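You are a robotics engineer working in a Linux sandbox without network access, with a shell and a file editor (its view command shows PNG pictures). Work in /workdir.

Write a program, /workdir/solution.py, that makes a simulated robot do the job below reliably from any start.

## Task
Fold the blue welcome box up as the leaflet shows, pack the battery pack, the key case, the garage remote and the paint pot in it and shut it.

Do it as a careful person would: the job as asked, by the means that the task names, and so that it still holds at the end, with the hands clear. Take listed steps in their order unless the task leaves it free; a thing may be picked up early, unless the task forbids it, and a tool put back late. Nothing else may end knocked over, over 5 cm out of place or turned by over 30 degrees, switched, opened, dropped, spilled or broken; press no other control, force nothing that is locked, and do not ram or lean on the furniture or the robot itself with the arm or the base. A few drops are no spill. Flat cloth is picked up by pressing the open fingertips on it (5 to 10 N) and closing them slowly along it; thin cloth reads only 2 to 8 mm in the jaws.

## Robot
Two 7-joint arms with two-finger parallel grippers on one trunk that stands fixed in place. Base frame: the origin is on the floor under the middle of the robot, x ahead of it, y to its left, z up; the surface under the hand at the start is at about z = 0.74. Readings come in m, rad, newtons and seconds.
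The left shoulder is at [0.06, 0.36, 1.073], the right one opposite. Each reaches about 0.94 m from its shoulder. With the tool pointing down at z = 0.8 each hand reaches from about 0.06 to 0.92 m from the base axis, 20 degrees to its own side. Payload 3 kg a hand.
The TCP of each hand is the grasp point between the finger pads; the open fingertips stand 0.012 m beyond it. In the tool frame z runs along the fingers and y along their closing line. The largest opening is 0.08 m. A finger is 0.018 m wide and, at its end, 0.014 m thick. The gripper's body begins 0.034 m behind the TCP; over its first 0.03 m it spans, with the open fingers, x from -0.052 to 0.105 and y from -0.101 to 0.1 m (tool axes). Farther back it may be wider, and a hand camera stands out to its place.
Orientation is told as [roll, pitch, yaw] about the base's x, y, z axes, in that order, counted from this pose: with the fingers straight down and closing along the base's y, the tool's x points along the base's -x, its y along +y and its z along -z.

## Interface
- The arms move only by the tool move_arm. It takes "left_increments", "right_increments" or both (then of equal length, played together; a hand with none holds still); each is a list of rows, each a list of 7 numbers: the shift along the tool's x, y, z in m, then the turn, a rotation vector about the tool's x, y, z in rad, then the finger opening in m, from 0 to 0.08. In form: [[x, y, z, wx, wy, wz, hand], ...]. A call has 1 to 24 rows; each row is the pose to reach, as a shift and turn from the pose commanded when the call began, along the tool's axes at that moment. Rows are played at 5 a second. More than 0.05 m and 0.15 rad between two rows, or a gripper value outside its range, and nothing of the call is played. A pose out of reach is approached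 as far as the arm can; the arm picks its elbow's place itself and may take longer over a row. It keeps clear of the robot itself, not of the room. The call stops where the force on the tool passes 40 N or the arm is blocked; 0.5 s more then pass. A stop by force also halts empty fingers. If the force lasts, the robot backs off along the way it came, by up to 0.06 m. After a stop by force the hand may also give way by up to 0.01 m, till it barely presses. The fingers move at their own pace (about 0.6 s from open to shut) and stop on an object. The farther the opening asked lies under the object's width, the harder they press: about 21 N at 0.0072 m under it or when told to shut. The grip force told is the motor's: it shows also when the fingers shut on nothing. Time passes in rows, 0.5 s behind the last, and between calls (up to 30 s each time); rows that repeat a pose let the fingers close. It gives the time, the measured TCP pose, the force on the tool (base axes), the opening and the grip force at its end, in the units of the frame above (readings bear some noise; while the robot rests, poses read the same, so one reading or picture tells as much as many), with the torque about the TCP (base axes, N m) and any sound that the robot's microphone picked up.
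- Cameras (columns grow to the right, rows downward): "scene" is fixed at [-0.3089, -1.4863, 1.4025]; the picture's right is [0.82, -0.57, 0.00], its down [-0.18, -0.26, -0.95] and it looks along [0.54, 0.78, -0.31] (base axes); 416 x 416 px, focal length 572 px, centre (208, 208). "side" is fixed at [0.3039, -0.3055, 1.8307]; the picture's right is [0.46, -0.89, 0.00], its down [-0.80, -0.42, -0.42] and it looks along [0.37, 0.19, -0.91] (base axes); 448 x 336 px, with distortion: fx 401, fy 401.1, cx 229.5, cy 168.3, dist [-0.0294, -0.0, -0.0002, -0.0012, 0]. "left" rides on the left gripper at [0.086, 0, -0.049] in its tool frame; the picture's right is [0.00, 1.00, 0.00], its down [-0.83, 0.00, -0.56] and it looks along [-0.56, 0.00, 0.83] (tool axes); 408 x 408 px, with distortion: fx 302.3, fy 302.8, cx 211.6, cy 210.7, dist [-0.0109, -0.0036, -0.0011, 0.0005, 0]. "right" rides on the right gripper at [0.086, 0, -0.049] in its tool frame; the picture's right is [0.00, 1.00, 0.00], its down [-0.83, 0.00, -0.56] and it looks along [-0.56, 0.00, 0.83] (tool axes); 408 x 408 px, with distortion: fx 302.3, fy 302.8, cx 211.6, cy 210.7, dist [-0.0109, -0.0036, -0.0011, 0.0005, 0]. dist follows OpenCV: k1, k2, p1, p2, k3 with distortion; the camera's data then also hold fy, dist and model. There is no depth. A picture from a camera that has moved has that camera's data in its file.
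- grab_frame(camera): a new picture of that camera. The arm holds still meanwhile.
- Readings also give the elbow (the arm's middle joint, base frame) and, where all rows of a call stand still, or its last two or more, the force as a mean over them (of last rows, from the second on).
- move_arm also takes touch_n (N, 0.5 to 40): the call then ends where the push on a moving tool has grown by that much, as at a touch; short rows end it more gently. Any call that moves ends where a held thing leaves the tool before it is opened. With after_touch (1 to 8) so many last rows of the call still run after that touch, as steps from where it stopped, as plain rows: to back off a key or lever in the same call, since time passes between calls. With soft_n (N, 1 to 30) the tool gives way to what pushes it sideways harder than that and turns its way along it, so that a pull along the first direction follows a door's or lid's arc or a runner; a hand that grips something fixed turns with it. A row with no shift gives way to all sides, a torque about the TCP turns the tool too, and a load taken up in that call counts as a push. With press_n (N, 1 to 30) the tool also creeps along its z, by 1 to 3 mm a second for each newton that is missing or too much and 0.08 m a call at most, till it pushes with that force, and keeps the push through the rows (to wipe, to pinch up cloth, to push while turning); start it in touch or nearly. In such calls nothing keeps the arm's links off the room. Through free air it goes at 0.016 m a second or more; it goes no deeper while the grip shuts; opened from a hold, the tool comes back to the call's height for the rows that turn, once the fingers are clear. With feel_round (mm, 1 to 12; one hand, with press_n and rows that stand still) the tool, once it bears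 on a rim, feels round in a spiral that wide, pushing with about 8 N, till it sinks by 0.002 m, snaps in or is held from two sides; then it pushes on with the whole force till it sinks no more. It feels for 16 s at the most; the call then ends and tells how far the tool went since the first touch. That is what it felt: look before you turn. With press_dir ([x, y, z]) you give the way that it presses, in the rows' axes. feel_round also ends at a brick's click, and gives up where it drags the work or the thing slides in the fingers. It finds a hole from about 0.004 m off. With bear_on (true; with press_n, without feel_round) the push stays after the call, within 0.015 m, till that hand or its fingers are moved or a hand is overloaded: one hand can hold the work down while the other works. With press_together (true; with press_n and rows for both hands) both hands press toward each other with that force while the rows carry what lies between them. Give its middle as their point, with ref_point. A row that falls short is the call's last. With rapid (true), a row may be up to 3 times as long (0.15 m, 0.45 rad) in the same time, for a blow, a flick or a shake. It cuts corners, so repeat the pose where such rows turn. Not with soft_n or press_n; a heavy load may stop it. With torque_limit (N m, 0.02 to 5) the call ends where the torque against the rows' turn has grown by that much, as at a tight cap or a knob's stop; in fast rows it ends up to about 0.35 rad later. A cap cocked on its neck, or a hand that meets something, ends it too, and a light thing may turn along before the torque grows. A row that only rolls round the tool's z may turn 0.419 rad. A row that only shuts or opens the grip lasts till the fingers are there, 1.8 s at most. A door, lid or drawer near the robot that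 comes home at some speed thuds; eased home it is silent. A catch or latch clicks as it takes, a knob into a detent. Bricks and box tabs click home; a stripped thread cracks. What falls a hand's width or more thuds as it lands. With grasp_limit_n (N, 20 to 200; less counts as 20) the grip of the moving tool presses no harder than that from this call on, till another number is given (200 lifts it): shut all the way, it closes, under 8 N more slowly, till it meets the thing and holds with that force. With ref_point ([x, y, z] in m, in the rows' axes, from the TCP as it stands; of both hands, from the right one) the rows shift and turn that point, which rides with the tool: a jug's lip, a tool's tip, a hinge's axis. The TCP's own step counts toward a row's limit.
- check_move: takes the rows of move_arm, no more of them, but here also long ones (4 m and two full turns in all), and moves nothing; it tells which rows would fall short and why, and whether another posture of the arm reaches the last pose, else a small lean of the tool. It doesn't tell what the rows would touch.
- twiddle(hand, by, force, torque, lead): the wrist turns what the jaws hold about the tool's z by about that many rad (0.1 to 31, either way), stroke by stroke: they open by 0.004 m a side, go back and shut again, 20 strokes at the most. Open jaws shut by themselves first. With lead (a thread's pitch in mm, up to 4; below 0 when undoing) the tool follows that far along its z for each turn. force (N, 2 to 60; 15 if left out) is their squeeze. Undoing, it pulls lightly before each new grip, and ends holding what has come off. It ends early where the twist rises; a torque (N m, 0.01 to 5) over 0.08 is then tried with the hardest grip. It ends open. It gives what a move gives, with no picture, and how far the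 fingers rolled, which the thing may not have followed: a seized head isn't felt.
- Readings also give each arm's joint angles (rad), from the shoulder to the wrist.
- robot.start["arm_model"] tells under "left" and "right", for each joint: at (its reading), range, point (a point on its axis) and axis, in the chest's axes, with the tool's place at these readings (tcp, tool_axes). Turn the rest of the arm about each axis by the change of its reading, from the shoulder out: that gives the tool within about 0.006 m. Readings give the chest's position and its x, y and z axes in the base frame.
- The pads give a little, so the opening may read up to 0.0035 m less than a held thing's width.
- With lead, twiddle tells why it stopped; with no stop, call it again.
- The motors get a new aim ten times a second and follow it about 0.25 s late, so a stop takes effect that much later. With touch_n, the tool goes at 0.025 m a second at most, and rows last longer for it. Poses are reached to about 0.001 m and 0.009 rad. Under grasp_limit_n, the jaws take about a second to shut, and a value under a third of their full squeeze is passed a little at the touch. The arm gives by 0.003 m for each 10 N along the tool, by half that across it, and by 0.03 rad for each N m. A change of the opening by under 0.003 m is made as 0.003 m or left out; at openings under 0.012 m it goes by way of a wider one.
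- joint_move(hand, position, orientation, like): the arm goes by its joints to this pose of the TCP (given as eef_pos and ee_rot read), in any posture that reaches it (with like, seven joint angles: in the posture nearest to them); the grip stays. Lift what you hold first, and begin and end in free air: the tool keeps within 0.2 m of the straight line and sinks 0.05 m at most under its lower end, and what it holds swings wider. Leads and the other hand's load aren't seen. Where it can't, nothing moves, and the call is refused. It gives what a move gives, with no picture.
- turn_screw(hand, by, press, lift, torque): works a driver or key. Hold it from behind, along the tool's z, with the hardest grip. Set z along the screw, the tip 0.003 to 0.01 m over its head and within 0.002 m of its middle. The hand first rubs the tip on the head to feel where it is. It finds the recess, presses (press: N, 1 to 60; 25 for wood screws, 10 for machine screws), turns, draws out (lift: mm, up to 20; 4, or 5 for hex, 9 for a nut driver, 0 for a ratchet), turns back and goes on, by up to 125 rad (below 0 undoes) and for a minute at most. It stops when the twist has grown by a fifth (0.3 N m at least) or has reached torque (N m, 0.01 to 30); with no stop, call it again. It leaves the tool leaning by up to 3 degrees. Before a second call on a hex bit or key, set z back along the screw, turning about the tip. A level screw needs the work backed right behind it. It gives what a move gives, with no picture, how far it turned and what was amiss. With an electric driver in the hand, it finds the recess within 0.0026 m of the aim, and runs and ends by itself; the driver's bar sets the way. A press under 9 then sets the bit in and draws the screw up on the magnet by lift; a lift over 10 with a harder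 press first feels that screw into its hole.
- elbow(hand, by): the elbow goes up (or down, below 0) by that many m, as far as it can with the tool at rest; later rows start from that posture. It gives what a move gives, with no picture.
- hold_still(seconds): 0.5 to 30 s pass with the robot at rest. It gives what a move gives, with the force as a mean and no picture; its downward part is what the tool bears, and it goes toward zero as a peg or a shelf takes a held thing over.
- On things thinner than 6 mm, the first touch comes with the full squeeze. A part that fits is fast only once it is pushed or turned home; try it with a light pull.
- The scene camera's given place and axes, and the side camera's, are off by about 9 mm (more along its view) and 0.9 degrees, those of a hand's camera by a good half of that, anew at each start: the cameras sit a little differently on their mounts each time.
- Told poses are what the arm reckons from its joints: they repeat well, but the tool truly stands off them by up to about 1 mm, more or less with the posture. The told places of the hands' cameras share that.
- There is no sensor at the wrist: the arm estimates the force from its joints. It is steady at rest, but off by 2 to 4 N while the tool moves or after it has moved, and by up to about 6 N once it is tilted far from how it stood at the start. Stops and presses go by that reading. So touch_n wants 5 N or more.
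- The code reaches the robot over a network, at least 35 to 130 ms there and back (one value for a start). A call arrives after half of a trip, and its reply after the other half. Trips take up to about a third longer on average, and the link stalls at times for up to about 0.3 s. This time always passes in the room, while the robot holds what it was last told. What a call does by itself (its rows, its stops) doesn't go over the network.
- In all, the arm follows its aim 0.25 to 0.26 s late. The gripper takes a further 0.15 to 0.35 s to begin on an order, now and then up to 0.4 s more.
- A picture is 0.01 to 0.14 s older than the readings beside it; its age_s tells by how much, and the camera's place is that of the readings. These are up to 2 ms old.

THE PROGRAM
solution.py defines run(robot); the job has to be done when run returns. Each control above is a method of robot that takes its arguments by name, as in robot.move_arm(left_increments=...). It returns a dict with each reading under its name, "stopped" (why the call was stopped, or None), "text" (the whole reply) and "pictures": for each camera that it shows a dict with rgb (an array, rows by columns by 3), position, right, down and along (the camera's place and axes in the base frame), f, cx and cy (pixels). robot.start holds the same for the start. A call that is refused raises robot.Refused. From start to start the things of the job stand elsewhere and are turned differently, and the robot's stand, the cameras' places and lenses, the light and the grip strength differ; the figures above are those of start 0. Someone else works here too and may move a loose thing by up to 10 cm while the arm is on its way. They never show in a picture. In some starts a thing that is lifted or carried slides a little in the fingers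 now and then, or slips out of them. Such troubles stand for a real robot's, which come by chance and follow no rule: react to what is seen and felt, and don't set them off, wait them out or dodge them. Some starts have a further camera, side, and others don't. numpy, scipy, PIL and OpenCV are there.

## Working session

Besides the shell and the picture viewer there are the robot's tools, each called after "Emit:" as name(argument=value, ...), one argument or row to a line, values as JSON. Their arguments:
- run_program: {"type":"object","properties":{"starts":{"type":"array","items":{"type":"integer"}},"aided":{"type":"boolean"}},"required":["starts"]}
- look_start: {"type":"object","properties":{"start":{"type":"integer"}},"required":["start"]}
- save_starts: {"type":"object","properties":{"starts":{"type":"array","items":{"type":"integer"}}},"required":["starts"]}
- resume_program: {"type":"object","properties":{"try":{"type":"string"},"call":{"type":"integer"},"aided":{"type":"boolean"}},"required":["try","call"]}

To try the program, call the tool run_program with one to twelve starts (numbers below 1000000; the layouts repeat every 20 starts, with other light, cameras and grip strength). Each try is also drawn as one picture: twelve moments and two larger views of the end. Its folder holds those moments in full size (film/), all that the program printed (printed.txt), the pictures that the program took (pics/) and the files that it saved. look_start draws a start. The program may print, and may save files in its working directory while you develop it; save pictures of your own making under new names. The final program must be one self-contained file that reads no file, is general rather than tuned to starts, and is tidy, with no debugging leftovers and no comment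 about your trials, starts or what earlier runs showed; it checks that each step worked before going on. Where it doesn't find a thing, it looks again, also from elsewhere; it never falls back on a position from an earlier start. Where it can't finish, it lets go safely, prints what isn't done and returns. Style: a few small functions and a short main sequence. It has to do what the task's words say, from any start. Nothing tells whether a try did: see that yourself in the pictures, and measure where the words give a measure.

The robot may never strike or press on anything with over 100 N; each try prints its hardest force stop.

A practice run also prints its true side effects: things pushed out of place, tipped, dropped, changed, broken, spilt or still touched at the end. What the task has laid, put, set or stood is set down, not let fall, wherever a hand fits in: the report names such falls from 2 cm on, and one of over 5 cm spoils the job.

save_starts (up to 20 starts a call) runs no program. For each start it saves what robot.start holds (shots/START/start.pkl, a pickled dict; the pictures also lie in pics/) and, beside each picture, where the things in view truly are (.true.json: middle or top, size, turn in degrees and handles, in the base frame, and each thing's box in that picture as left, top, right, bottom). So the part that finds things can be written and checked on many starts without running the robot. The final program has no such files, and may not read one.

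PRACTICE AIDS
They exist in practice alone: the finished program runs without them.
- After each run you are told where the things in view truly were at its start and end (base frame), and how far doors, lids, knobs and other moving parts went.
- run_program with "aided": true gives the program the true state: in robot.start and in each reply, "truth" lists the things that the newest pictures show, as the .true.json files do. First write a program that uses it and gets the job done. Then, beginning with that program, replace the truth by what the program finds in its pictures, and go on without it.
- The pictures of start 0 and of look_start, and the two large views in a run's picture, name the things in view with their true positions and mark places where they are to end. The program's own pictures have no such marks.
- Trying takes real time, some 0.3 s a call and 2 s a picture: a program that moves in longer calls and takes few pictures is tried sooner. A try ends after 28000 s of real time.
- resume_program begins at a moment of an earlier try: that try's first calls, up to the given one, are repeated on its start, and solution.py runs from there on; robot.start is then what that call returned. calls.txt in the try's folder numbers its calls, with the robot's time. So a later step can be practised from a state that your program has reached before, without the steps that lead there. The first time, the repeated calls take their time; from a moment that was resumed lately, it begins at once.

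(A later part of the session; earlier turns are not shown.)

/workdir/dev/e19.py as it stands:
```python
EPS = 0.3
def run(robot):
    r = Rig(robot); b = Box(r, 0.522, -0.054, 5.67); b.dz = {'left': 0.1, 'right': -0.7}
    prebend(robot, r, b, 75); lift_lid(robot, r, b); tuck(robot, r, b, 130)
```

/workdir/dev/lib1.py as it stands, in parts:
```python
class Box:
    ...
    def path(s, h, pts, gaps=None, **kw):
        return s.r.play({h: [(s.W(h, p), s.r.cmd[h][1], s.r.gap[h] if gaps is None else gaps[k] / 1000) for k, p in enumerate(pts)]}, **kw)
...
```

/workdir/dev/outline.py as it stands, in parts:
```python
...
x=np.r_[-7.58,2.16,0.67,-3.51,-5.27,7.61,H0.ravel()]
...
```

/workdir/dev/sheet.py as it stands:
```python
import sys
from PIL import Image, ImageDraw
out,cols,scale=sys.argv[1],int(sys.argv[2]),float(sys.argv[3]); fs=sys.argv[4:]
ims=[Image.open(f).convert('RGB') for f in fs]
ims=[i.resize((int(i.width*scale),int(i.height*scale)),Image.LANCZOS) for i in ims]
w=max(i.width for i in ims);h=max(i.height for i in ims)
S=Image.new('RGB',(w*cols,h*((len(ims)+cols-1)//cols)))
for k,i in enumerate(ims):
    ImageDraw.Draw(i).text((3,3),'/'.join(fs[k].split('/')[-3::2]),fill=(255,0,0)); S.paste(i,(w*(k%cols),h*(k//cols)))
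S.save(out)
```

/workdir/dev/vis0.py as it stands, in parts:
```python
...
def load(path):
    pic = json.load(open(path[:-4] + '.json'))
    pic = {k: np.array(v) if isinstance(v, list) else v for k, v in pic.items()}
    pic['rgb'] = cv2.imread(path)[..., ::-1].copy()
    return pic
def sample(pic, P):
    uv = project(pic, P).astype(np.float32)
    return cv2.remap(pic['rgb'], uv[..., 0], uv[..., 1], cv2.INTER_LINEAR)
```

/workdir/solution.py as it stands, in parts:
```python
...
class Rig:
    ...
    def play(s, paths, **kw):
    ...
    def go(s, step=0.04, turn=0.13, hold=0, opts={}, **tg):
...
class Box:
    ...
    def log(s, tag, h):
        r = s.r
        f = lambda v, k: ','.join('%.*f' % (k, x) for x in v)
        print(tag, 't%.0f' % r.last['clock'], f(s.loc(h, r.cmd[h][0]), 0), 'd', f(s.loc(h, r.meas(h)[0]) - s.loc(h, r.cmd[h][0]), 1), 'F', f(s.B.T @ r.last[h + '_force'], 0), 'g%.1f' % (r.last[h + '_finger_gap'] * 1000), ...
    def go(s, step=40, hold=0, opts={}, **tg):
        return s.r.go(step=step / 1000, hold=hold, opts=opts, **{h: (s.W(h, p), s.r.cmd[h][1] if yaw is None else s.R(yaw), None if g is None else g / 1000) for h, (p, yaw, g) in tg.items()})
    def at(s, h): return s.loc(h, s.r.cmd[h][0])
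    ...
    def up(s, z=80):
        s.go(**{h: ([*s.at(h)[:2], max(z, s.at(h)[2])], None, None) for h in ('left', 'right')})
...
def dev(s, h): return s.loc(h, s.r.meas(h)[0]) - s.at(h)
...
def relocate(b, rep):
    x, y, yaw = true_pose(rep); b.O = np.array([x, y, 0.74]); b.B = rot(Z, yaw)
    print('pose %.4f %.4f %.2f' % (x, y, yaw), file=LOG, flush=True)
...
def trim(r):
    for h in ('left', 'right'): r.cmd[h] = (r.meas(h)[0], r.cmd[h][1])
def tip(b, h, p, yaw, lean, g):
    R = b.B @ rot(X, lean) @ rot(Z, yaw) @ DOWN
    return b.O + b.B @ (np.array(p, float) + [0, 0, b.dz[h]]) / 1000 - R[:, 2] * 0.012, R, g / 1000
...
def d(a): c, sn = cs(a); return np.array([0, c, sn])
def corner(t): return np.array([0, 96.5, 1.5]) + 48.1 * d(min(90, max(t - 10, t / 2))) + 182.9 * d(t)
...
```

```bash
cd /workdir
cat > dev/lib8.py <<'EOF'
def lidpt(t, s, w=-1.5): return corner(t) + (s - 182.9) * d(t) + w * d(t + 90)
def edgeB(b, Q, lean, g=70): return tip(b, 'left', Q + (g / 2 + 14) * d(lean), 0, lean, g)
def edgeF(b, Q, lean): return tip(b, 'right', Q - 8.8 * d(lean), 90, lean, 80)
def clamp(b, t, y=98.5, g=70):
    P = np.array([0, y, 41.]); H = lidpt(t, 0); v = P - H; a = v @ d(t)
    Q = H + (a + np.sqrt(g * g - v @ v + a * a)) * d(t)
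    return tip(b, 'left', (P + Q) / 2, 0, np.degrees(np.arctan2(*(P - Q)[:0:-1])), g)
def lift_lid(robot, r, b):
    h = 'left'
    def stop(lean): return edgeF(b, np.array([0, -98.5, 42]), lean)
    def Q(t, k, lean): return corner(t) + 1.5 * d(max(t - 90, lean)) - k * d(max(t, 90 + lean))
    b.go(right=((0, -115, 80), 90, 80), left=((0, 400, 110), 0, 70)); trim(r)
    relocate(b, robot.grab_frame(camera='right'))
    def on(t):
        lean = np.interp(t, [50, 90], [-33, -25])
        return edgeB(b, Q(t, np.interp(t, [30, 50, 85, 105, 132, 156], [4.5, 9, 20, 33, 35, 100]), lean), lean, np.interp(t, [60, 120], [14, 70]))
    b.go(step=25, right=((0, -112, 42), 90, 80)); r.go(right=stop(15), left=edgeB(b, Q(9, -75, -33) + 12 * d(-33), -33, 14)); trim(r)
    r.go(step=.015, left=edgeB(b, Q(9, 0, -33) + 8 * d(-33), -33, 14)); b.log('behind %s' % r.last['left_elbow'], h)
    for seg in np.array_split(np.r_[10:131:5], 2):
        r.play({h: [on(t) for t in seg], 'right': [stop(np.interp(t, [40, 90], [15, 40])) for t in seg]}); b.log('arc %d' % seg[-1], h)
    r.go(right=tip(b, 'right', (0, -200, 100), 90, 30, 80)); b.log('f off', h)
    r.play({h: [on(t) for t in range(132, 157, 3)]}); b.log('slide', h)
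def tuck(robot, r, b, t0):
    h = 'left'; T = 162
    r.go(step=.005, left=clamp(b, T, 106)); r.go(step=.004, left=clamp(b, T)); b.log('clamp', h)
    def on(t, th, rho): return edgeF(b, corner(t) + rho * d(t + th) + 1.5 * d(t + th - 90), 20)
    robot.grab_frame(camera='right')
    r.go(right=on(T, 0, 40)); r.go(right=on(T, 45, 33))
    for seg in np.array_split(np.linspace(55, 110, 12), 4):
        r.play({'right': [on(T, th, np.interp(th, [55, 110], [34, 32])) for th in seg]}); b.log('tuck %d %s %s' % (seg[-1], r.last['left_force'], dev(b, h).round(1)), 'right')
    for seg in ((163.5, 165, 167), (168.5, 170, 171)):
        r.play({h: [clamp(b, t) for t in seg], 'right': [on(t, 272 - t, np.interp(t, [164, 171], [32, 19])) for t in seg]}); b.log('enter %d %s' % (seg[-1], r.last['left_force']), 'right')
    r.go(left=clamp(b, 174)); b.log('more', h)
    robot.grab_frame(camera='right')
    r.go(right=edgeF(b, np.array([0, -105, 65]), 20)); b.log('let', h)
    r.go(right=tip(b, 'right', (0, -110, 100), 90, 20, 80)); r.go(right=tip(b, 'right', (0, -76, 100), 90, 20, 80))
    for z in (70, 60, 54, 50):
        r.go(step=.006, right=tip(b, 'right', (0, -76, z), 90, 20, 80)); b.log('press', 'right')
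    r.go(left=clamp(b, 165, 96)); b.log('square', h)
    r.go(left=clamp(b, 160, 110)); b.log('b off', h)
    b.up(130); b.log('off', h)
    for k in range(3):
        r.last = robot.hold_still(seconds=15); b.go(left=(b.at(h), None, None)); b.log('later', h)
    robot.grab_frame(camera='scene'); robot.grab_frame(camera='right'); robot.grab_frame(camera='left')
EOF
cat dev/lib[0-8].py dev/e19.py > solution.py
```

```text
(no output)
```

Emit:
resume_program(
  try="023_start8",
  call=267,
  aided=true,
)

```text
start 8: the program ran to its end; ended at 483 s after 49 calls; force stops 0; side effects: hb remote was dropped, not set down; garage remote was let fall 5 cm into its place; picture: runs/032_start8/film.png
truly, at the start (base frame, m): blue welcome box middle [0.51, -0.053, 0.741], turned 5.0 degrees; battery pack middle [0.555, 0.378, 0.748], turned 77.0 degrees; blue welcome box inside top [0.51, -0.052, 0.743], turned 5.0 degrees; key case middle [0.606, -0.316, 0.749], turned -86.0 degrees; garage remote middle [0.548, -0.416, 0.748], turned 29.0 degrees; paint pot middle [0.714, 0.418, 0.75], turned -119.0 degrees; blue welcome box lid middle [0.489, 0.182, 0.741], turned to 0.0 degrees (shut 90.0, open 0.0); blue welcome box right lid wing middle [0.595, 0.195, 0.741], turned to 0.0 degrees (shut 90.0, open 0.0); blue welcome box lid flap middle [0.48, 0.293, 0.741], turned to 0.0 degrees (shut 90.0, open 0.0); blue welcome box left lid wing middle [0.384, 0.176, 0.741], turned to 0.0 degrees (shut 90.0, open 0.0); blue welcome box back wall middle [0.5, 0.067, 0.741], turned to -0.0 degrees (shut 90.0, open 0.0); blue welcome box inner wall middle [0.526, -0.228, 0.741], turned to 0.0 degrees (shut 90.0, open 0.0); blue welcome box right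 back ear middle [0.615, 0.077, 0.741], turned to 0.0 degrees (shut 90.0, open 0.0); blue welcome box wall top middle [0.524, -0.201, 0.741], turned to -0.0 degrees (shut 90.0, open 0.0); blue welcome box front wall middle [0.521, -0.174, 0.741], turned to -0.0 degrees (shut 90.0, open 0.0); blue welcome box left front ear middle [0.406, -0.186, 0.741], turned to -0.0 degrees (shut 90.0, open 0.0)
truly, at the end (base frame, m): blue welcome box middle [0.521, -0.06, 0.741], turned 5.0 degrees; battery pack middle [0.486, -0.02, 0.751], turned 95.0 degrees; garage remote middle [0.545, -0.425, 0.748], turned 35.0 degrees; blue welcome box wall top middle [0.53, -0.153, 0.79], turned to 81.2 degrees (shut 90.0, open 0.0); blue welcome box inner wall middle [0.53, -0.149, 0.767], turned to 97.8 degrees (shut 90.0, open 0.0); blue welcome box lid flap middle [0.529, -0.145, 0.765], turned to 85.8 degrees (shut 90.0, open 0.0); blue welcome box back wall middle [0.512, 0.037, 0.766], turned to 87.5 degrees (shut 90.0, open 0.0); blue welcome box front wall middle [0.53, -0.156, 0.766], turned to 89.5 degrees (shut 90.0, open 0.0); blue welcome box lid middle [0.521, -0.053, 0.787], turned to 94.0 degrees (shut 90.0, open 0.0); blue welcome box left back ear middle [0.448, 0.027, 0.766], turned to 89.8 degrees (shut 90.0, open 0.0); blue welcome box right back ear middle [0.577, 0.039, 0.766], turned to 89.8 degrees (shut 90.0, open 0.0); blue welcome box right lid wing middle [0.608, -0.047, 0.768], turned to 89.2 degrees (shut 90.0, open 0.0); blue welcome box left lid wing middle [0.434, -0.064, 0.768], turned to 87.8 degrees (shut 90.0, open 0.0); blue welcome box right side middle [0.613, -0.051, 0.766], turned to 89.4 degrees (shut 90.0, open 0.0); blue welcome box left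 side middle [0.43, -0.068, 0.766], turned to 89.4 degrees (shut 90.0, open 0.0); leaflet middle [0.881, -0.051, 0.873], turned -86.0 degrees
truly, parts that move: blue welcome box lid turns from 90 (shut) to 0 (open) degrees: 0 at the start, -2.4 to 94 on the way, 94 at the end; blue welcome box right lid wing turns from 90 (shut) to 0 (open) degrees: 0 at the start, 0 to 89.5 on the way, 89.2 at the end; blue welcome box lid flap turns from 90 (shut) to 0 (open) degrees: 0 at the start, 0 to 106.6 on the way, 85.8 at the end; blue welcome box left lid wing turns from 90 (shut) to 0 (open) degrees: 0 at the start, 0 to 88 on the way, 87.8 at the end; blue welcome box back wall turns from 90 (shut) to 0 (open) degrees: -0 at the start, -0 to 90.5 on the way, 87.5 at the end; blue welcome box inner wall turns from 90 (shut) to 0 (open) degrees: 0 at the start, 0 to 97.8 on the way, 97.8 at the end; blue welcome box right back ear turns from 90 (shut) to 0 (open) degrees: 0 at the start, 0 to 90.1 on the way, 89.8 at the end; blue welcome box wall top turns from 90 (shut) to 0 (open) degrees: -0 at the start, -0 to 83 on the way, 81.2 at the end
```

```bash
cd /workdir; cut -c1-190 runs/032_start8/log.txt | tail -28; tail -5 runs/032_start8/printed.txt
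```

```text
lift t386 -0,148,233 d -0.3,-0.2,-0.3 F 0,1,-1 g2.6 l=12.3 lf=49.5 | box [0.521, -0.055, 0.741] 6 0
open t390 0,316,78 d -0.5,0.3,-0.2 F -0,1,0 g39.6 l=-1 lf=58.5 wt=82.5 | box [0.521, -0.054, 0.741] 6 0
off t392 -0,316,118 d 0.0,0.0,-0.7 F 1,1,1 g39.6 wt=81.5 | box [0.521, -0.055, 0.741] 6 0
pose 0.5209 -0.0550 5.56
behind [0.2579, 0.4361, 1.3217] t400 0,357,15 d -0.1,-0.7,-0.3 F 1,0,-1 g13.9 iw=97.5 l=-2.4 lf=63.9 | box [0.521, -0.055, 0.741] 5 0
arc 70 t403 0,208,186 d -0.0,-0.3,-0.0 F 3,1,-0 g23.8 bw=60.9 l=9.2 lf=58.5
arc 130 t406 0,52,142 d -0.5,0.0,-0.0 F 0,2,-0 g69.6 bw=90.5 l=39.3 | box [0.521, -0.056, 0.741] 6 0
f off t407 0,52,142 d -0.5,-0.3,0.4 F 0,1,0 g69.6 l=38.8 rbe=90.1 | box [0.521, -0.057, 0.741] 5 0
slide t409 -0,71,63 d 0.1,-0.5,0.8 F 1,-0,1 g70.1 l=64.6
clamp t412 -0,72,55 d -0.3,-0.3,-0.1 F 1,1,-0 g69.8 l=70 | box [0.521, -0.061, 0.741] 5 0
tuck 65 [0.0, -0.6, -0.6] [-0.2 -0.5  0.1] t416 -0,-114,79 d -0.5,-0.1,0.3 F -2,-0,2 g79.9 bw=87.9 l=73.2 lf=72.1 rbe=89.4
tuck 80 [0.1, -0.6, -0.5] [-0.1 -0.5  0.3] t417 0,-107,74 d 0.2,-0.5,-0.2 F -1,-2,3 g79.9 bw=85.5 lbe=89.2 l=76.2 lf=79.8 | box [0.521, -0.059, 0.741] 5 0
tuck 95 [0.1, 0.0, -0.7] [-0.2 -0.3  0.2] t418 -0,-99,71 d -0.2,-0.4,0.2 F -1,-2,3 g79.9 lf=92.9 | box [0.521, -0.058, 0.741] 5 0
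tuck 110 [-0.7, 0.6, 0.4] [-0.1 -0.2  0.5] t420 0,-90,70 d -0.2,-0.6,-0.2 F -1,-3,2 g79.9 lf=106.6
enter 167 [1.0, 3.3, 0.0] t421 0,-95,61 d -0.3,-0.7,-0.6 F -1,-3,1 g79.9 bw=86.1 l=80.3 lf=101
enter 171 [1.3, 1.1, -1.1] t422 0,-97,55 d -0.4,-0.8,-0.4 F -1,-2,2 g79.9 bw=86.6 l=84.1 lf=93.8 | box [0.521, -0.057, 0.741] 5 0
more t423 -0,67,49 d 0.4,0.3,0.8 F 2,4,-0 g70.3 l=86.6 lf=90.5 | box [0.521, -0.056, 0.741] 5 0
let t424 -0,67,49 d -0.6,-0.4,0.7 F 1,-1,-0 g69.8 | box [0.521, -0.058, 0.741] 5 0
press t428 0,-80,69 d 0.4,0.1,-0.1 F -1,-1,1 g79.9 bw=87 l=88.5 lf=89.7
press t429 0,-80,59 d -0.2,-0.1,0.0 F -1,-1,1 g79.9 lbe=89.6 l=91 lf=88.3
press t430 0,-80,53 d -0.3,-0.2,0.5 F -3,-1,2 g79.9 bw=87.4 l=92.6 lf=87.1
press t431 0,-80,49 d -0.1,-0.4,0.2 F -3,-2,3 g79.9 lbe=90.1 l=93.6 lf=86.2 rbe=90.1
square t432 0,69,54 d 0.3,-0.8,0.2 F 0,-0,-0 g69.8 l=93.9 lf=85.8 | box [0.521, -0.06, 0.741] 5 0
b off t432 0,83,54 d -1.1,-1.5,-0.3 F 2,1,-1 g69.8 
off t434 0,83,130 d -0.9,-0.3,-0.7 F 1,1,-1 g69.8 
later t450 0,83,130 d -0.8,-0.4,-0.7 F 1,1,-1 g69.8 
later t466 0,83,130 d -0.8,-0.4,-0.7 F 1,1,-1 g69.8 
later t482 0,83,130 d -0.8,-0.4,-0.7 F 1,1,-1 g69.8 
```

```bash
cd /workdir
ls runs/032_start8/pics; python3 dev/sheet.py /tmp/a.png 3 1.0 runs/032_start8/pics/*.png
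```

```text
327_right.json
327_right.png
338_right.json
338_right.png
349_right.json
349_right.png
368_scene.json
368_scene.png
369_right.json
369_right.png
370_left.json
370_left.png
```

View /tmp/a.png

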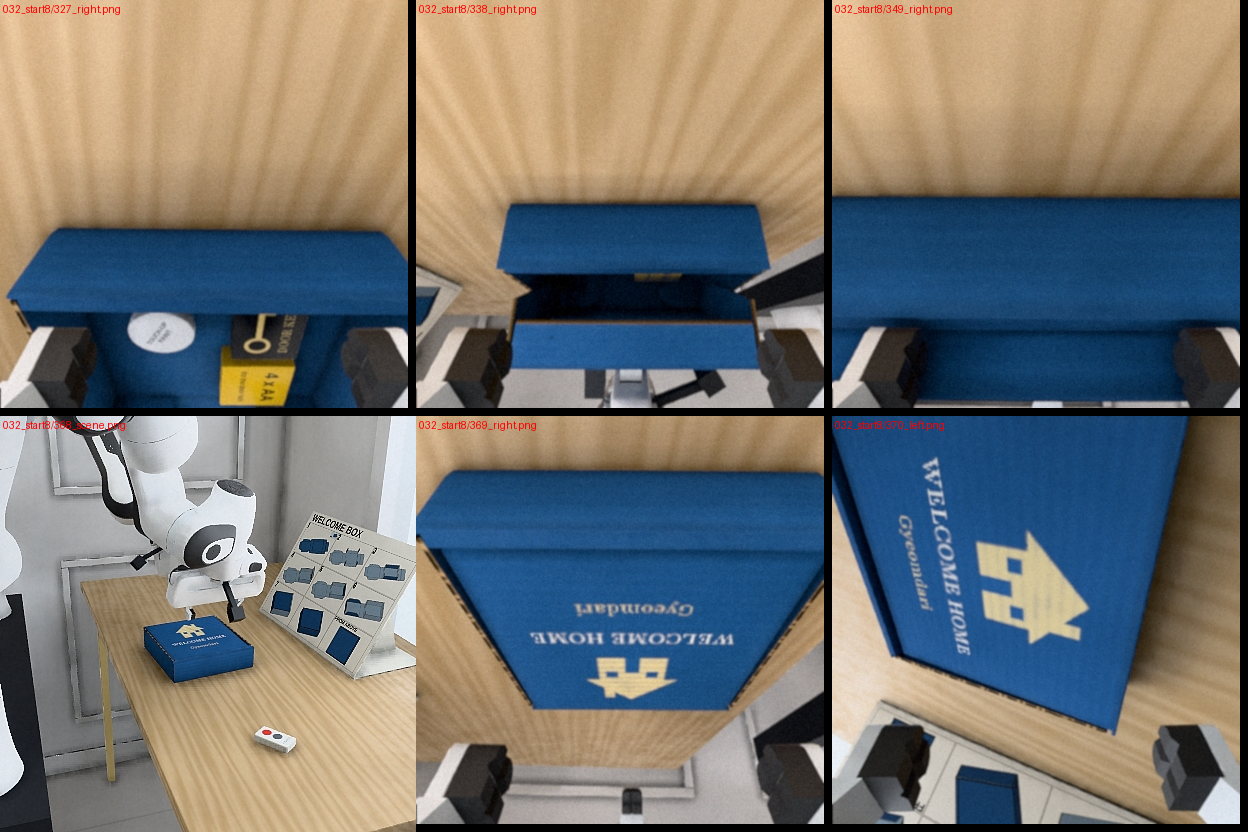

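```bash
cd /workdir; cat dev/vis0.py dev/outline.py; cat > dev/layouts.py <<'EOF'
import json,glob,numpy as np,cv2
def things(n):
    T={}
    for f in sorted(glob.glob(f'shots/{n}/pics/*.true.json')):
        t=json.load(open(f)); t=t if isinstance(t,list) else t.get('things',t)
        T.update({x['name']:x for x in t})
    return T
if __name__=='__main__':
  for n in range(20):
    T=things(n); b=T['blue welcome box']; L=T.get('leaflet')
    print(n,b['centre'][:2],b['yaw'],'L',L and (L['centre'],L['yaw']),[k for k in T if not k.startswith('blue') and k not in('leaflet','battery pack','key case','garage remote','paint pot')], 'side' if glob.glob(f'shots/{n}/pics/*side.png') else '')
EOF
python3 dev/layouts.py
```

```text
import numpy as np, cv2, pickle, json, glob
def project(pic, P):
    d = np.asarray(P) - pic['position']
    z = d @ pic['along']; x = d @ pic['right'] / z; y = d @ pic['down'] / z
    k1, k2, p1, p2, k3 = pic.get('dist', np.zeros(5))
    r2 = np.minimum(x * x + y * y, 2); k = 1 + r2 * (k1 + r2 * (k2 + r2 * k3))
    u = x * k + 2 * p1 * x * y + p2 * (r2 + 2 * x * x); v = y * k + p1 * (r2 + 2 * y * y) + 2 * p2 * x * y
    uv = np.stack([pic['cx'] + pic['f'] * u, pic['cy'] + pic.get('fy', pic['f']) * v], -1)
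    uv[z < 0.01] = -1e4
    return uv
def load(path):
    pic = json.load(open(path[:-4] + '.json'))
    pic = {k: np.array(v) if isinstance(v, list) else v for k, v in pic.items()}
    pic['rgb'] = cv2.imread(path)[..., ::-1].copy()
    return pic
def sample(pic, P):
    uv = project(pic, P).astype(np.float32)
    return cv2.remap(pic['rgb'], uv[..., 0], uv[..., 1], cv2.INTER_LINEAR)
import sys; sys.path.insert(0,'dev')
from vis0 import *
from scipy.optimize import least_squares
from scipy.spatial.transform import Rotation as Rot
pics=[load(f'runs/002_start19/pics/{n:03d}_left.png') for n in (27,29,31,34,36,38,41,43)]
O=np.array([0.4912,0.019,0.74]);B=Rot.from_euler('z',-15.43,degrees=True).as_matrix()
def fix(p,e):
    q=dict(p);C=np.c_[p['right'],p['down'],p['along']];q['position']=p['position']+C@e[:3]/1000
    q['right'],q['down'],q['along']=(C@Rot.from_rotvec(e[3:]/1000).as_matrix()).T;return q
H0=np.array([(33,-198.5),(35,-201.5),(66,-201.5),(68,-198.5),(85,-198.5),(88.5,-151.4),(88.5,-146),(95,-146),(95,-154),(128,-154),(138,-134),(138,-94.6),(139.7,-94.6),(139.7,94.6),(138,94.6),(138,127.5),(128,147.5),(95,147.5),(88,150),(101,155),(110,164),(118,176),(126.5,193),(126.5,305),(88.5,320),(87,327.5),(82,328),(70,367)],float)
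def outline(H):
    V=np.vstack([H,H[::-1]*[-1,1]]);V0=np.vstack([H0,H0[::-1]*[-1,1]])
    pts=[];nr=[]
    for i in range(len(V)):
        a,b=V[i-1],V[i];L0=np.linalg.norm(V0[i]-V0[i-1])
        if L0<10: continue
        t=(b-a)/np.linalg.norm(b-a)
        for s in np.linspace(2.5/L0,1-2.5/L0,max(3,int(L0/5))): pts.append([*(a+(b-a)*s),3]);nr.append([t[1],-t[0],0])
    return np.array(pts),np.array(nr)
W=lambda p:O+p@B.T/1000
x=np.r_[-7.58,2.16,0.67,-3.51,-5.27,7.61,H0.ravel()]
for rng in (4,3,3):
    obs=[];pts,nr=outline(x[6:].reshape(-1,2))
    for p in pics:
        q=fix(p,x[:6]); s=np.linspace(-rng,rng,41); P=W(pts[:,None]+nr[:,None]*s[None,:,None])
        c=sample(q,P).astype(float); bl=c[...,2]-c[...,0]
        ok=(bl[:,0]>40)&(bl[:,-1]<-15)
        lvl=(bl[:,:1]+bl[:,-1:])/2
        k=(bl>lvl).sum(1); off=-rng+(k-.5)*2*rng/40
        obs.append((ok,project(q,W(pts+nr*off[:,None]))))
    def res(x):
        r=[];pts,nr=outline(x[6:].reshape(-1,2))
        for p,(ok,uv) in zip(pics,obs):
            q=fix(p,x[:6]);a=project(q,W(pts));t=project(q,W(pts+np.cross(nr,[0,0,1])))-a;t/=np.linalg.norm(t,axis=1)[:,None]+1e-9
            r.append(((uv-a)[:,0]*t[:,1]-(uv-a)[:,1]*t[:,0])[ok])
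        return np.concatenate(r+[x[:6]/20,(x[6:]-H0.ravel())/5])
    f=least_squares(res,x,loss='soft_l1',f_scale=.5,max_nfev=15);x=f.x;print(x[:6].round(2),np.std(f.fun),len(f.fun))
print(x[6:].reshape(-1,2).round(1).tolist())
0 [0.582, -0.035] -34.0 L None [] side
1 [0.469, -0.068] 3.0 L None [] side
2 [0.536, -0.156] 19.0 L None [] side
3 [0.435, 0.02] 0.0 L ([0.779, 0.192, 0.873], -83.0) [] side
4 [0.543, -0.105] 16.0 L ([0.863, 0.101, 0.873], -82.0) [] side
5 [0.638, -0.042] 10.0 L None [] side
6 [0.458, -0.094] 27.0 L ([0.745, 0.077, 0.873], -81.0) [] side
7 [0.459, -0.01] 19.0 L ([0.792, 0.065, 0.873], -96.0) [] side
8 [0.51, -0.053] 5.0 L None [] side
9 [0.466, 0.065] -25.0 L None [] side
10 [0.449, 0.132] 176.0 L None [] side
11 [0.555, 0.02] 5.0 L None [] side
12 [0.522, -0.104] -12.0 L ([0.862, -0.147, 0.873], -89.0) [] side
13 [0.603, -0.135] 18.0 L None [] side
14 [0.491, -0.1] 2.0 L ([0.789, -0.114, 0.873], -80.0) [] side
15 [0.567, 0.081] 33.0 L None [] side
16 [0.654, 0.049] -8.0 L None [] side
17 [0.543, -0.107] -8.0 L None [] side
18 [0.564, -0.051] 31.0 L None [] side
19 [0.491, 0.019] -15.0 L ([0.856, -0.009, 0.873], -93.0) [] side
```

```bash
cd /workdir; cat > /tmp/top.py <<'EOF'
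import sys; sys.path.insert(0,'dev')
from vis0 import *
from layouts import things
xs=np.arange(1.0,0.15,-0.004); ys=np.arange(0.7,-0.7,-0.004)
P=np.stack(np.broadcast_arrays(xs[:,None],ys[None],0.742),-1)
out=[]
for n in range(20):
    im=sample(load(f'shots/{n}/pics/000_scene.png'),P)[...,::-1].copy()
    for k,t in things(n).items():
        if not k.startswith('blue'):
            x,y=t['centre'][:2]; cv2.circle(im,(int((0.7-y)/.004),int((1-x)/.004)),9,(0,0,255),1)
    for x in (.3,.5,.7,.9): cv2.line(im,(0,int((1-x)/.004)),(12,int((1-x)/.004)),(0,255,0),1)
    cv2.line(im,(175,200),(175,213),(0,255,0),1)
    cv2.putText(im,str(n),(15,15),0,.5,(0,255,255),2); out.append(im)
cv2.imwrite('/tmp/a.png',np.vstack([np.hstack(out[i:i+4]) for i in range(0,20,4)]))
EOF
python3 /tmp/top.py; python3 dev/sheet.py /tmp/b.png 5 0.7 $(for n in $(seq 0 19); do echo shots/$n/pics/000_scene.png; done)
```

```text
(no output)
```

View /tmp/a.png

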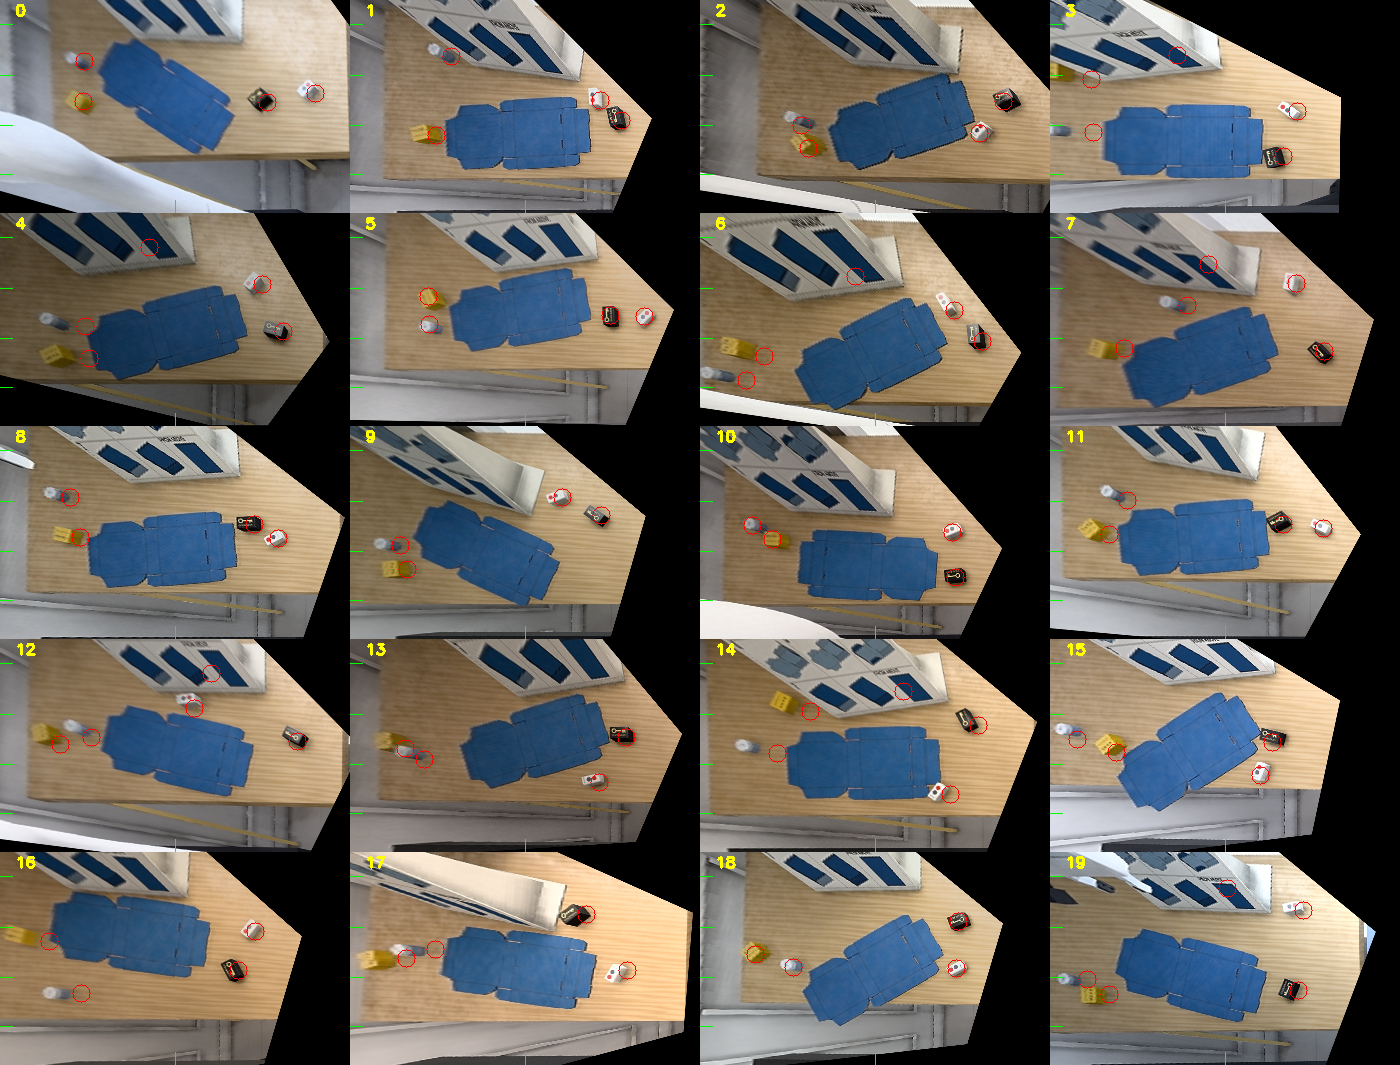

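View /tmp/b.png

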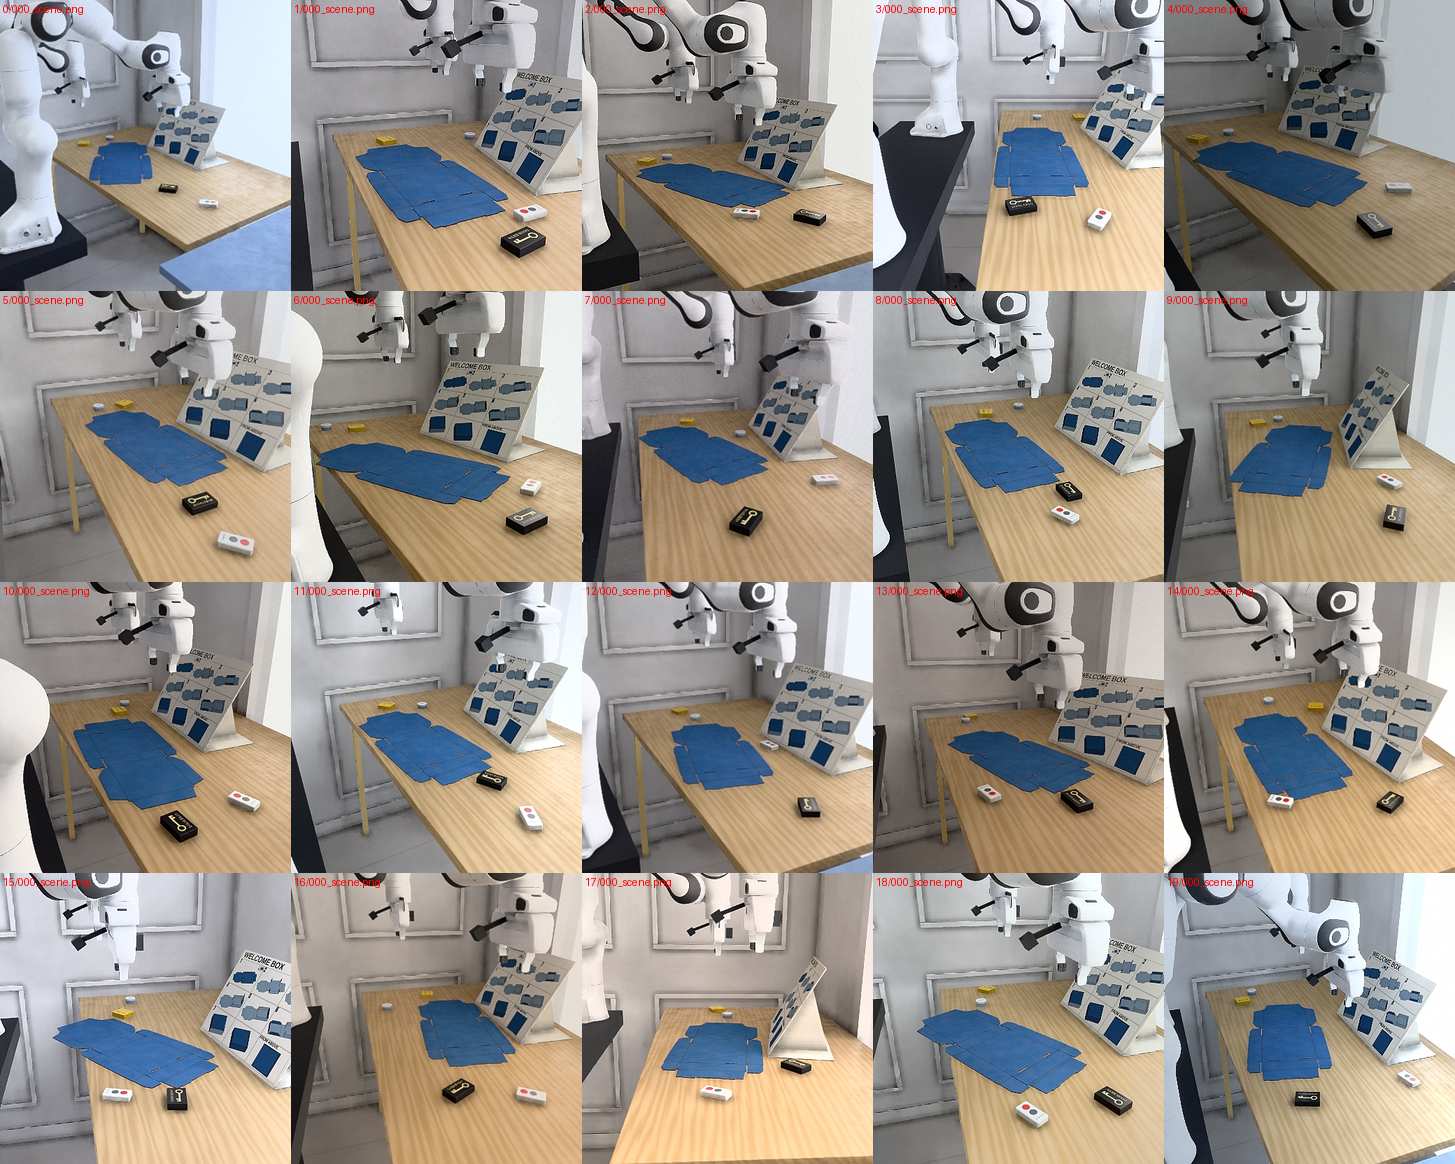

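```bash
cd /workdir; python3 - <<'EOF'
import sys; sys.path.insert(0,'dev')
from layouts import things
import pickle
S=set()
for n in range(20):
    T=things(n)
    S.add(str([(k,T[k].get('size'),T[k].get('foot_top_z')) for k in ('blue welcome box','battery pack','key case','garage remote','paint pot') if k in T]))
print(S); print(things(3)['leaflet'])
s=pickle.load(open('shots/3/start.pkl','rb')); print(s['arm_model']['right']); print({k:v for k,v in s['pictures']['left'].items() if k!='rgb'})
for n in range(20):
    s=pickle.load(open(f'shots/{n}/start.pkl','rb')); print(s['left_eef_pos'],s['left_ee_rot'],s['right_eef_pos'],s['right_ee_rot'])
EOF
grep -n -i -B1 -A1 "stop" runs/021_start8/log.txt | cut -c1-260 | head -12; head -12 runs/005_start1/log.txt | cut -c1-120; nproc
```

```text
{"[('blue welcome box', [0.183, 0.193, 0.003], [0.74, 0.743]), ('battery pack', [0.06, 0.053, 0.017], [0.74, 0.757]), ('key case', [0.07, 0.045, 0.018], [0.74, 0.758]), ('garage remote', [0.034, 0.066, 0.016], [0.74, 0.756]), ('paint pot', [0.042, 0.042, 0.02], [0.74, 0.76])]"}
{'name': 'leaflet', 'centre': [0.779, 0.192, 0.873], 'size': [0.42, 0.193, 0.265], 'yaw': -83.0, 'tilt': 0, 'foot_top_z': [0.74, 1.005], 'box': [167, -4, 320, 88]}
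{'at': [0.3098, 0.39724, 0.07034, 1.7469, -0.03316, 0.99938, 0.39095], 'range': [[-2.86234, 2.86234], [-1.72788, 1.72788], [-2.86234, 2.86234], [0.10472, 3.03687], [-2.86234, 2.86234], [-0.57596, 3.12414], [-3.64774, 2.07694]], 'point': [[0.06, -0.36, 0.0], [0.06, -0.36, 0.0], [0.1764, -0.3227, 0.2914], [0.2469, -0.2941, 0.2596], [0.5875, -0.156, 0.121], [0.5875, -0.156, 0.121], [0.6688, -0.1224, 0.0139]], 'axis': [[0.0, 0.0, 1.0], [-0.3049, 0.9524, 0.0], [0.3684, 0.118, 0.9221], [-0.3659, 0.9302, 0.0272], [0.7769, 0.3214, -0.5414], [-0.3827, 0.9239, -0.0006], [-0.0004, -0.0008, -1.0]], 'slides': [False, False, False, False, False, False, False], 'tcp': [0.6687, -0.1225, -0.0861], 'tool_axes': [[-1.0, -0.0017, 0.0004], [-0.0017, 1.0, -0.0008], [-0.0004, -0.0008, -1.0]]}
{'position': array([0.4114, 0.2855, 1.026 ]), 'right': array([2.e-03, 1.e+00, 1.e-04]), 'down': array([ 0.8256, -0.0017,  0.5642]), 'along': array([ 0.5642, -0.001 , -0.8256]), 'f': 302.3, 'cx': 211.6, 'cy': 210.7, 'fy': 302.8, 'dist': array([-0.0109, -0.0036, -0.0011,  0.0005,  0.    ]), 'model': 'radial', 'age_s': 0.11}
[0.4992, 0.2072, 1.016] [0.0, 0.0, 0.0] [0.5911, -0.3669, 1.0646] [0.0, 0.0, 0.0]
[0.6407, 0.2758, 1.0036] [0.0, 0.0, 0.002] [0.5358, -0.2274, 1.0147] [0.0, 0.002, 0.002]
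[0.4826, 0.0529, 1.0113] [0.0, 0.0, 0.002] [0.4967, -0.3706, 0.9891] [0.0, 0.002, 0.0]
[0.4973, 0.2846, 0.9782] [0.0, -0.002, -0.002] [0.6688, -0.1226, 0.9869] [0.0, 0.0, 0.002]
[0.6397, 0.1405, 0.993] [0.0, 0.0, 0.002] [0.597, -0.283, 0.9796] [0.0, 0.0, 0.0]
[0.6326, 0.247, 1.0151] [0.0, 0.0, 0.0] [0.6238, -0.2361, 0.998] [0.0, 0.0, 0.0]
[0.4906, 0.2175, 1.0251] [0.0, 0.0, 0.0] [0.4735, -0.2325, 1.0638] [0.0, 0.0, 0.0]
[0.5757, 0.2326, 0.9864] [0.0, 0.002, 0.0] [0.5948, -0.3401, 0.9938] [0.0, 0.003, 0.002]
[0.5279, 0.2291, 0.9833] [0.0, 0.0, 0.002] [0.502, -0.2536, 1.0359] [0.0, 0.003, 0.002]
[0.5529, 0.3722, 1.0551] [0.0, 0.0, 0.002] [0.481, -0.0678, 1.0122] [0.0, -0.002, 0.0]
[0.5749, 0.3971, 1.0413] [0.0, 0.0, 0.0] [0.4784, -0.0808, 1.034] [0.0, 0.0, 0.002]
[0.5593, 0.3613, 1.0806] [0.0, 0.0, 0.0] [0.6409, -0.2395, 1.0445] [0.002, 0.0, 0.003]
[0.6031, 0.2395, 1.0803] [0.0, 0.0, 0.002] [0.6123, -0.2367, 1.0517] [0.0, 0.0, 0.0]
[0.5599, 0.1397, 1.0761] [0.005, 0.007, 0.003] [0.5816, -0.3037, 0.9753] [0.0, 0.0, 0.0]
[0.5495, 0.2008, 0.9791] [0.0, 0.0, 0.0] [0.6028, -0.2534, 1.0614] [0.0, 0.0, 0.0]
[0.4634, 0.3732, 1.054] [0.0, 0.0, 0.0] [0.482, -0.0595, 1.0306] [0.0, -0.002, 0.0]
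[0.4889, 0.301, 1.0564] [0.0, 0.002, 0.002] [0.6665, -0.2046, 1.0448] [0.0, -0.002, 0.002]
[0.5598, 0.188, 1.0241] [0.0, 0.0, 0.002] [0.6249, -0.296, 1.0714] [0.002, 0.002, 0.0]
[0.6188, 0.2626, 1.031] [-0.002, 0.0, 0.002] [0.6391, -0.2392, 1.0215] [0.0, 0.002, 0.002]
[0.6312, 0.2971, 1.0154] [0.0, 0.0, 0.0] [0.6136, -0.1382, 0.9758] [0.0, 0.0, 0.0]
6-lift 90 t256 -0,96,249 d -1.0,0.9,0.0 F -0,1,-3 g2.6 bw=83.1 l=8.7 lf=-1.5
7:lift 100 t257 -1,64,248 d 0.0,0.0,0.0 F -0,1,2 g2.6 bw=87.9 lf=-6.2 rbe=89.5 | box [0.521, -0.071, 0.742] 6 0 left hand out of reach, approached as far as the arm can: row 2 (row 2: the arm would meet the other arm; short by 0.005 m and 0.0 rad) the right wr
8-down t260 0,260,181 d 0.1,-0.6,-1.5 F 1,-4,-2 g2.6 l=1.2 lf=48.4 | box [0.522, -0.071, 0.747] 6 3
--
27-off t294 57,272,198 d -0.7,-0.5,-0.1 F 1,-1,0 g60.2 
28:in t298 -3,271,186 d 0.0,0.0,0.0 F 0,0,-1 g70.1  the left forearm leant on something, up to 26 N hardest press of base, trunk or arm so far: 41 N stopped in row 3 (left hand): the arm was blocked (forearm on something outside); the commanded pose is now the
29:pinch t300 -8,271,182 d 0.0,0.0,0.0 F 2,-1,-2 g0.0  the left forearm leant on something, up to 49 N hardest press of base, trunk or arm so far: 47 N stopped in row 2 (left hand): the arm was blocked (forearm on something outside); the commanded pose is now 
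press dz 0.2 t5.7 cmd [-68.   85.   -3.2] d [0.5 0.2 6.2] F [-4.   5.1 17.8] g79.9  | box [0.469, -0.068, 0.741] yaw 3 t
press dz -0.1 t7.8 cmd [-116.  -120.     0.1] d [-0.4 -0.3  2.9] F [-6.2 -2.7 10.2] g0.0 lbe=0.7 | box [0.469, -0.068, 0
edge t11.6 cmd [-112.  -159.2    1.4] d [-0.2 -2.6 -0.3] F [ -1.3 -12.6   0.8] g0.0 lbe=0.7 | box [0.469, -0.068, 0.741]
arc 140 t17.0 cmd [-112.   -55.    40.9] d [ 0.2 -0.1 -0.6] F [-0.3 -1.6  0.4] g0.0 lbe=0.8 lfe=141 | box [0.469, -0.068
arc 160 t18.3 cmd [-112.   -41.9   23.3] d [-0.6  0.3 -0.3] F [-0.7 -1.4 -0.4] g0.0 lbe=0.8 lfe=160.5 | box [0.469, -0.0
arc 170 t19.2 cmd [-112.   -39.    13.3] d [ 0.3 -0.2 -0.4] F [ 0.9 -2.5 -0.3] g0.0 lbe=0.8 lfe=170.5 | box [0.469, -0.0
arc 177 t20.2 cmd [-112.   -38.     6.1] d [ 0.1 -0.7  4.6] F [-1.8 -8.7 13.8] g0.0 lbe=0.9 lfe=172 | box [0.469, -0.068
free t22.4 cmd [-112.   -84.8   80.8] d [ 0.  -0.1 -0.5] F [ 0.3 -0.2 -1.8] g0.0 lbe=1 lfe=92.5 | box [0.469, -0.068, 0.
2
```

```bash
cd /workdir; mkdir -p src; cat > src/a_motion.py <<'EOF'
"""Fold the blue welcome box, pack the four things in it and shut it.

Lengths are in mm and angles in degrees; heights count from the table top.
A hand's pose is (middle between its fingertips, tool axes, finger opening).
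"""
import cv2
import numpy as np
from scipy.optimize import least_squares
from scipy.spatial.transform import Rotation

X, Y, Z = np.eye(3)
DOWN = np.diag([-1.0, 1.0, -1.0])
TABLE = 740.0
TIP = 12.0  # from the TCP to the fingertips
HALF_WIDTH = 8.8  # of a finger
THICKNESS = 14.0  # of a finger
SIDE = {"left": 1, "right": -1}


class Failure(Exception):
    """A step could not be done."""


def rot(axis, angle):
    return Rotation.from_rotvec(np.radians(angle) * np.asarray(axis, float)).as_matrix()


def vec(*values):
    return np.array(values, float)


def ramp(value, *knots):
    """Piecewise linear function through the given (value, result) pairs."""
    return np.interp(value, *zip(*knots))


# ---------------------------------------------------------------- motion


class Arms:
    """Turns absolute poses into the relative rows of move_arm."""

    def __init__(self, robot):
        self.robot, self.reply = robot, robot.start
        self.aim, self.readings = {}, {}
        for hand in SIDE:
            self.resync(hand, 80)

    def measured(self, hand):
        axes = Rotation.from_euler("xyz", self.reply[hand + "_ee_rot"]).as_matrix() @ DOWN
        return 1000 * np.array(self.reply[hand + "_eef_pos"]) - TABLE * Z + TIP * axes[:, 2], axes

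    def gap(self, hand):
        return 1000 * self.reply[hand + "_finger_gap"]

    def give(self, hand):
        """How far something pushes the fingertips off their aim."""
        return self.measured(hand)[0] - self.aim[hand][0]

    def resync(self, hand, gap):
        self.aim[hand], self.readings[hand] = (*self.measured(hand), gap), 1

    def trim(self, hand):
        """Corrects the reckoned aim by a reading that was taken in free air."""
        (place, axes, gap), (true_place, true_axes) = self.aim[hand], self.measured(hand)
        self.readings[hand] += 1
        turn = Rotation.from_matrix(true_axes @ axes.T).as_rotvec() / self.readings[hand]
        place = place + (true_place - place) / min(self.readings[hand], 3)
        self.aim[hand] = place, Rotation.from_rotvec(turn).as_matrix() @ axes, gap

    def row(self, hand, pose):
        (origin, frame, _), (place, axes, gap) = self.aim[hand], pose
        shift = frame.T @ (place - origin - TIP * (axes - frame)[:, 2]) / 1000
        return np.r_[shift, Rotation.from_matrix(frame.T @ axes).as_rotvec(), gap / 1000].tolist()

    def subdivide(self, paths, step):
        rows = {hand: [self.aim[hand]] for hand in paths}
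        for goals in zip(*paths.values()):
            legs = [(rows[hand], *rows[hand][-1][:2], *goal) for hand, goal in zip(paths, goals)]
            legs = [(out, p, q - p, a, Rotation.from_matrix(a.T @ b).as_rotvec(), gap) for out, p, a, q, b, gap in legs]
            count = 1 + int(max(max(np.linalg.norm(leg[2]) / step, np.linalg.norm(leg[4]) / 0.14) for leg in legs))
            for out, place, shift, axes, turn, gap in legs:
                for part in np.arange(1, count + 1) / count:
                    out.append((place + part * shift, axes @ Rotation.from_rotvec(part * turn).as_matrix(), gap))
        return {hand: poses[1:] for hand, poses in rows.items()}

    def move(self, paths, step=40):
        """Plays {hand: [poses]} together, at no more than step mm a row."""
        rows = self.subdivide(paths, step)
        while any(rows.values()):
            call = {hand + "_increments": [self.row(hand, pose) for pose in rows[hand][:24]] for hand in rows}
            self.reply = self.robot.move_arm(**call)
            stopped = self.reply["stopped"]
            short = [hand for hand in rows if hand + " hand out of reach" in self.reply["text"]]
            for hand in rows:
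                self.aim[hand] = rows[hand][:24][-1]
                rows[hand] = rows[hand][24:]
                if stopped or hand in short:
                    self.resync(hand, self.aim[hand][2])
            if stopped or short:
                raise Failure(stopped or f"a pose is out of the {short[0]} hand's reach")

    def lift(self, height=120):
        """Raises both hands straight up."""
        self.move({hand: [(vec(*p[:2], max(p[2], height)), axes, gap)] for hand, (p, axes, gap) in self.aim.items()})

    def hover(self, poses):
        """Moves the hands through free air."""
        self.move({hand: [pose] for hand, pose in poses.items()})
        for hand in poses:
            self.trim(hand)
EOF
cat > dev/e21.py <<'EOF'
import pickle
def run(robot):
    a = Arms(robot); T = {}
    def shoot():
        for h in SIDE:
            r = robot.grab_frame(camera=h); T.update({t['name']: t for t in r['truth']})
            print(h, a.give(h).round(1), np.degrees(Rotation.from_matrix(a.measured(h)[1] @ a.aim[h][1].T).as_rotvec()).round(2), a.reply[h + '_elbow'], file=open('log.txt', 'a'))
    for shift in (130, -130):
        a.hover({h: (vec(430, 230 * s + shift, 440), rot(Y, 10) @ DOWN, 80) for h, s in SIDE.items()}); shoot()
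    b = T['blue welcome box']; O = vec(*b['centre'][:2], 0) * 1000; B = rot(Z, b['yaw']); f, k = ('right', 'left') if abs(b['yaw']) < 90 else ('left', 'right')
    R = rot(Z, (b['yaw'] + 90) % 180 - 90)
    a.hover({f: (O + B @ vec(0, -90, 170) - 30 * X, R @ DOWN, 80), k: (O + B @ vec(0, 250, 170) - 30 * X, R @ DOWN, 80)}); shoot()
    a.hover({f: (O + B @ vec(0, -70, 150), R @ rot(Z, -90 * SIDE[f]) @ DOWN, 80), k: (O + B @ vec(0, 230, 150), R @ rot(Z, -90 * SIDE[k]) @ DOWN, 80)}); shoot()
EOF
cat src/a_motion.py dev/e21.py > solution.py
```

```text
(no output)
```

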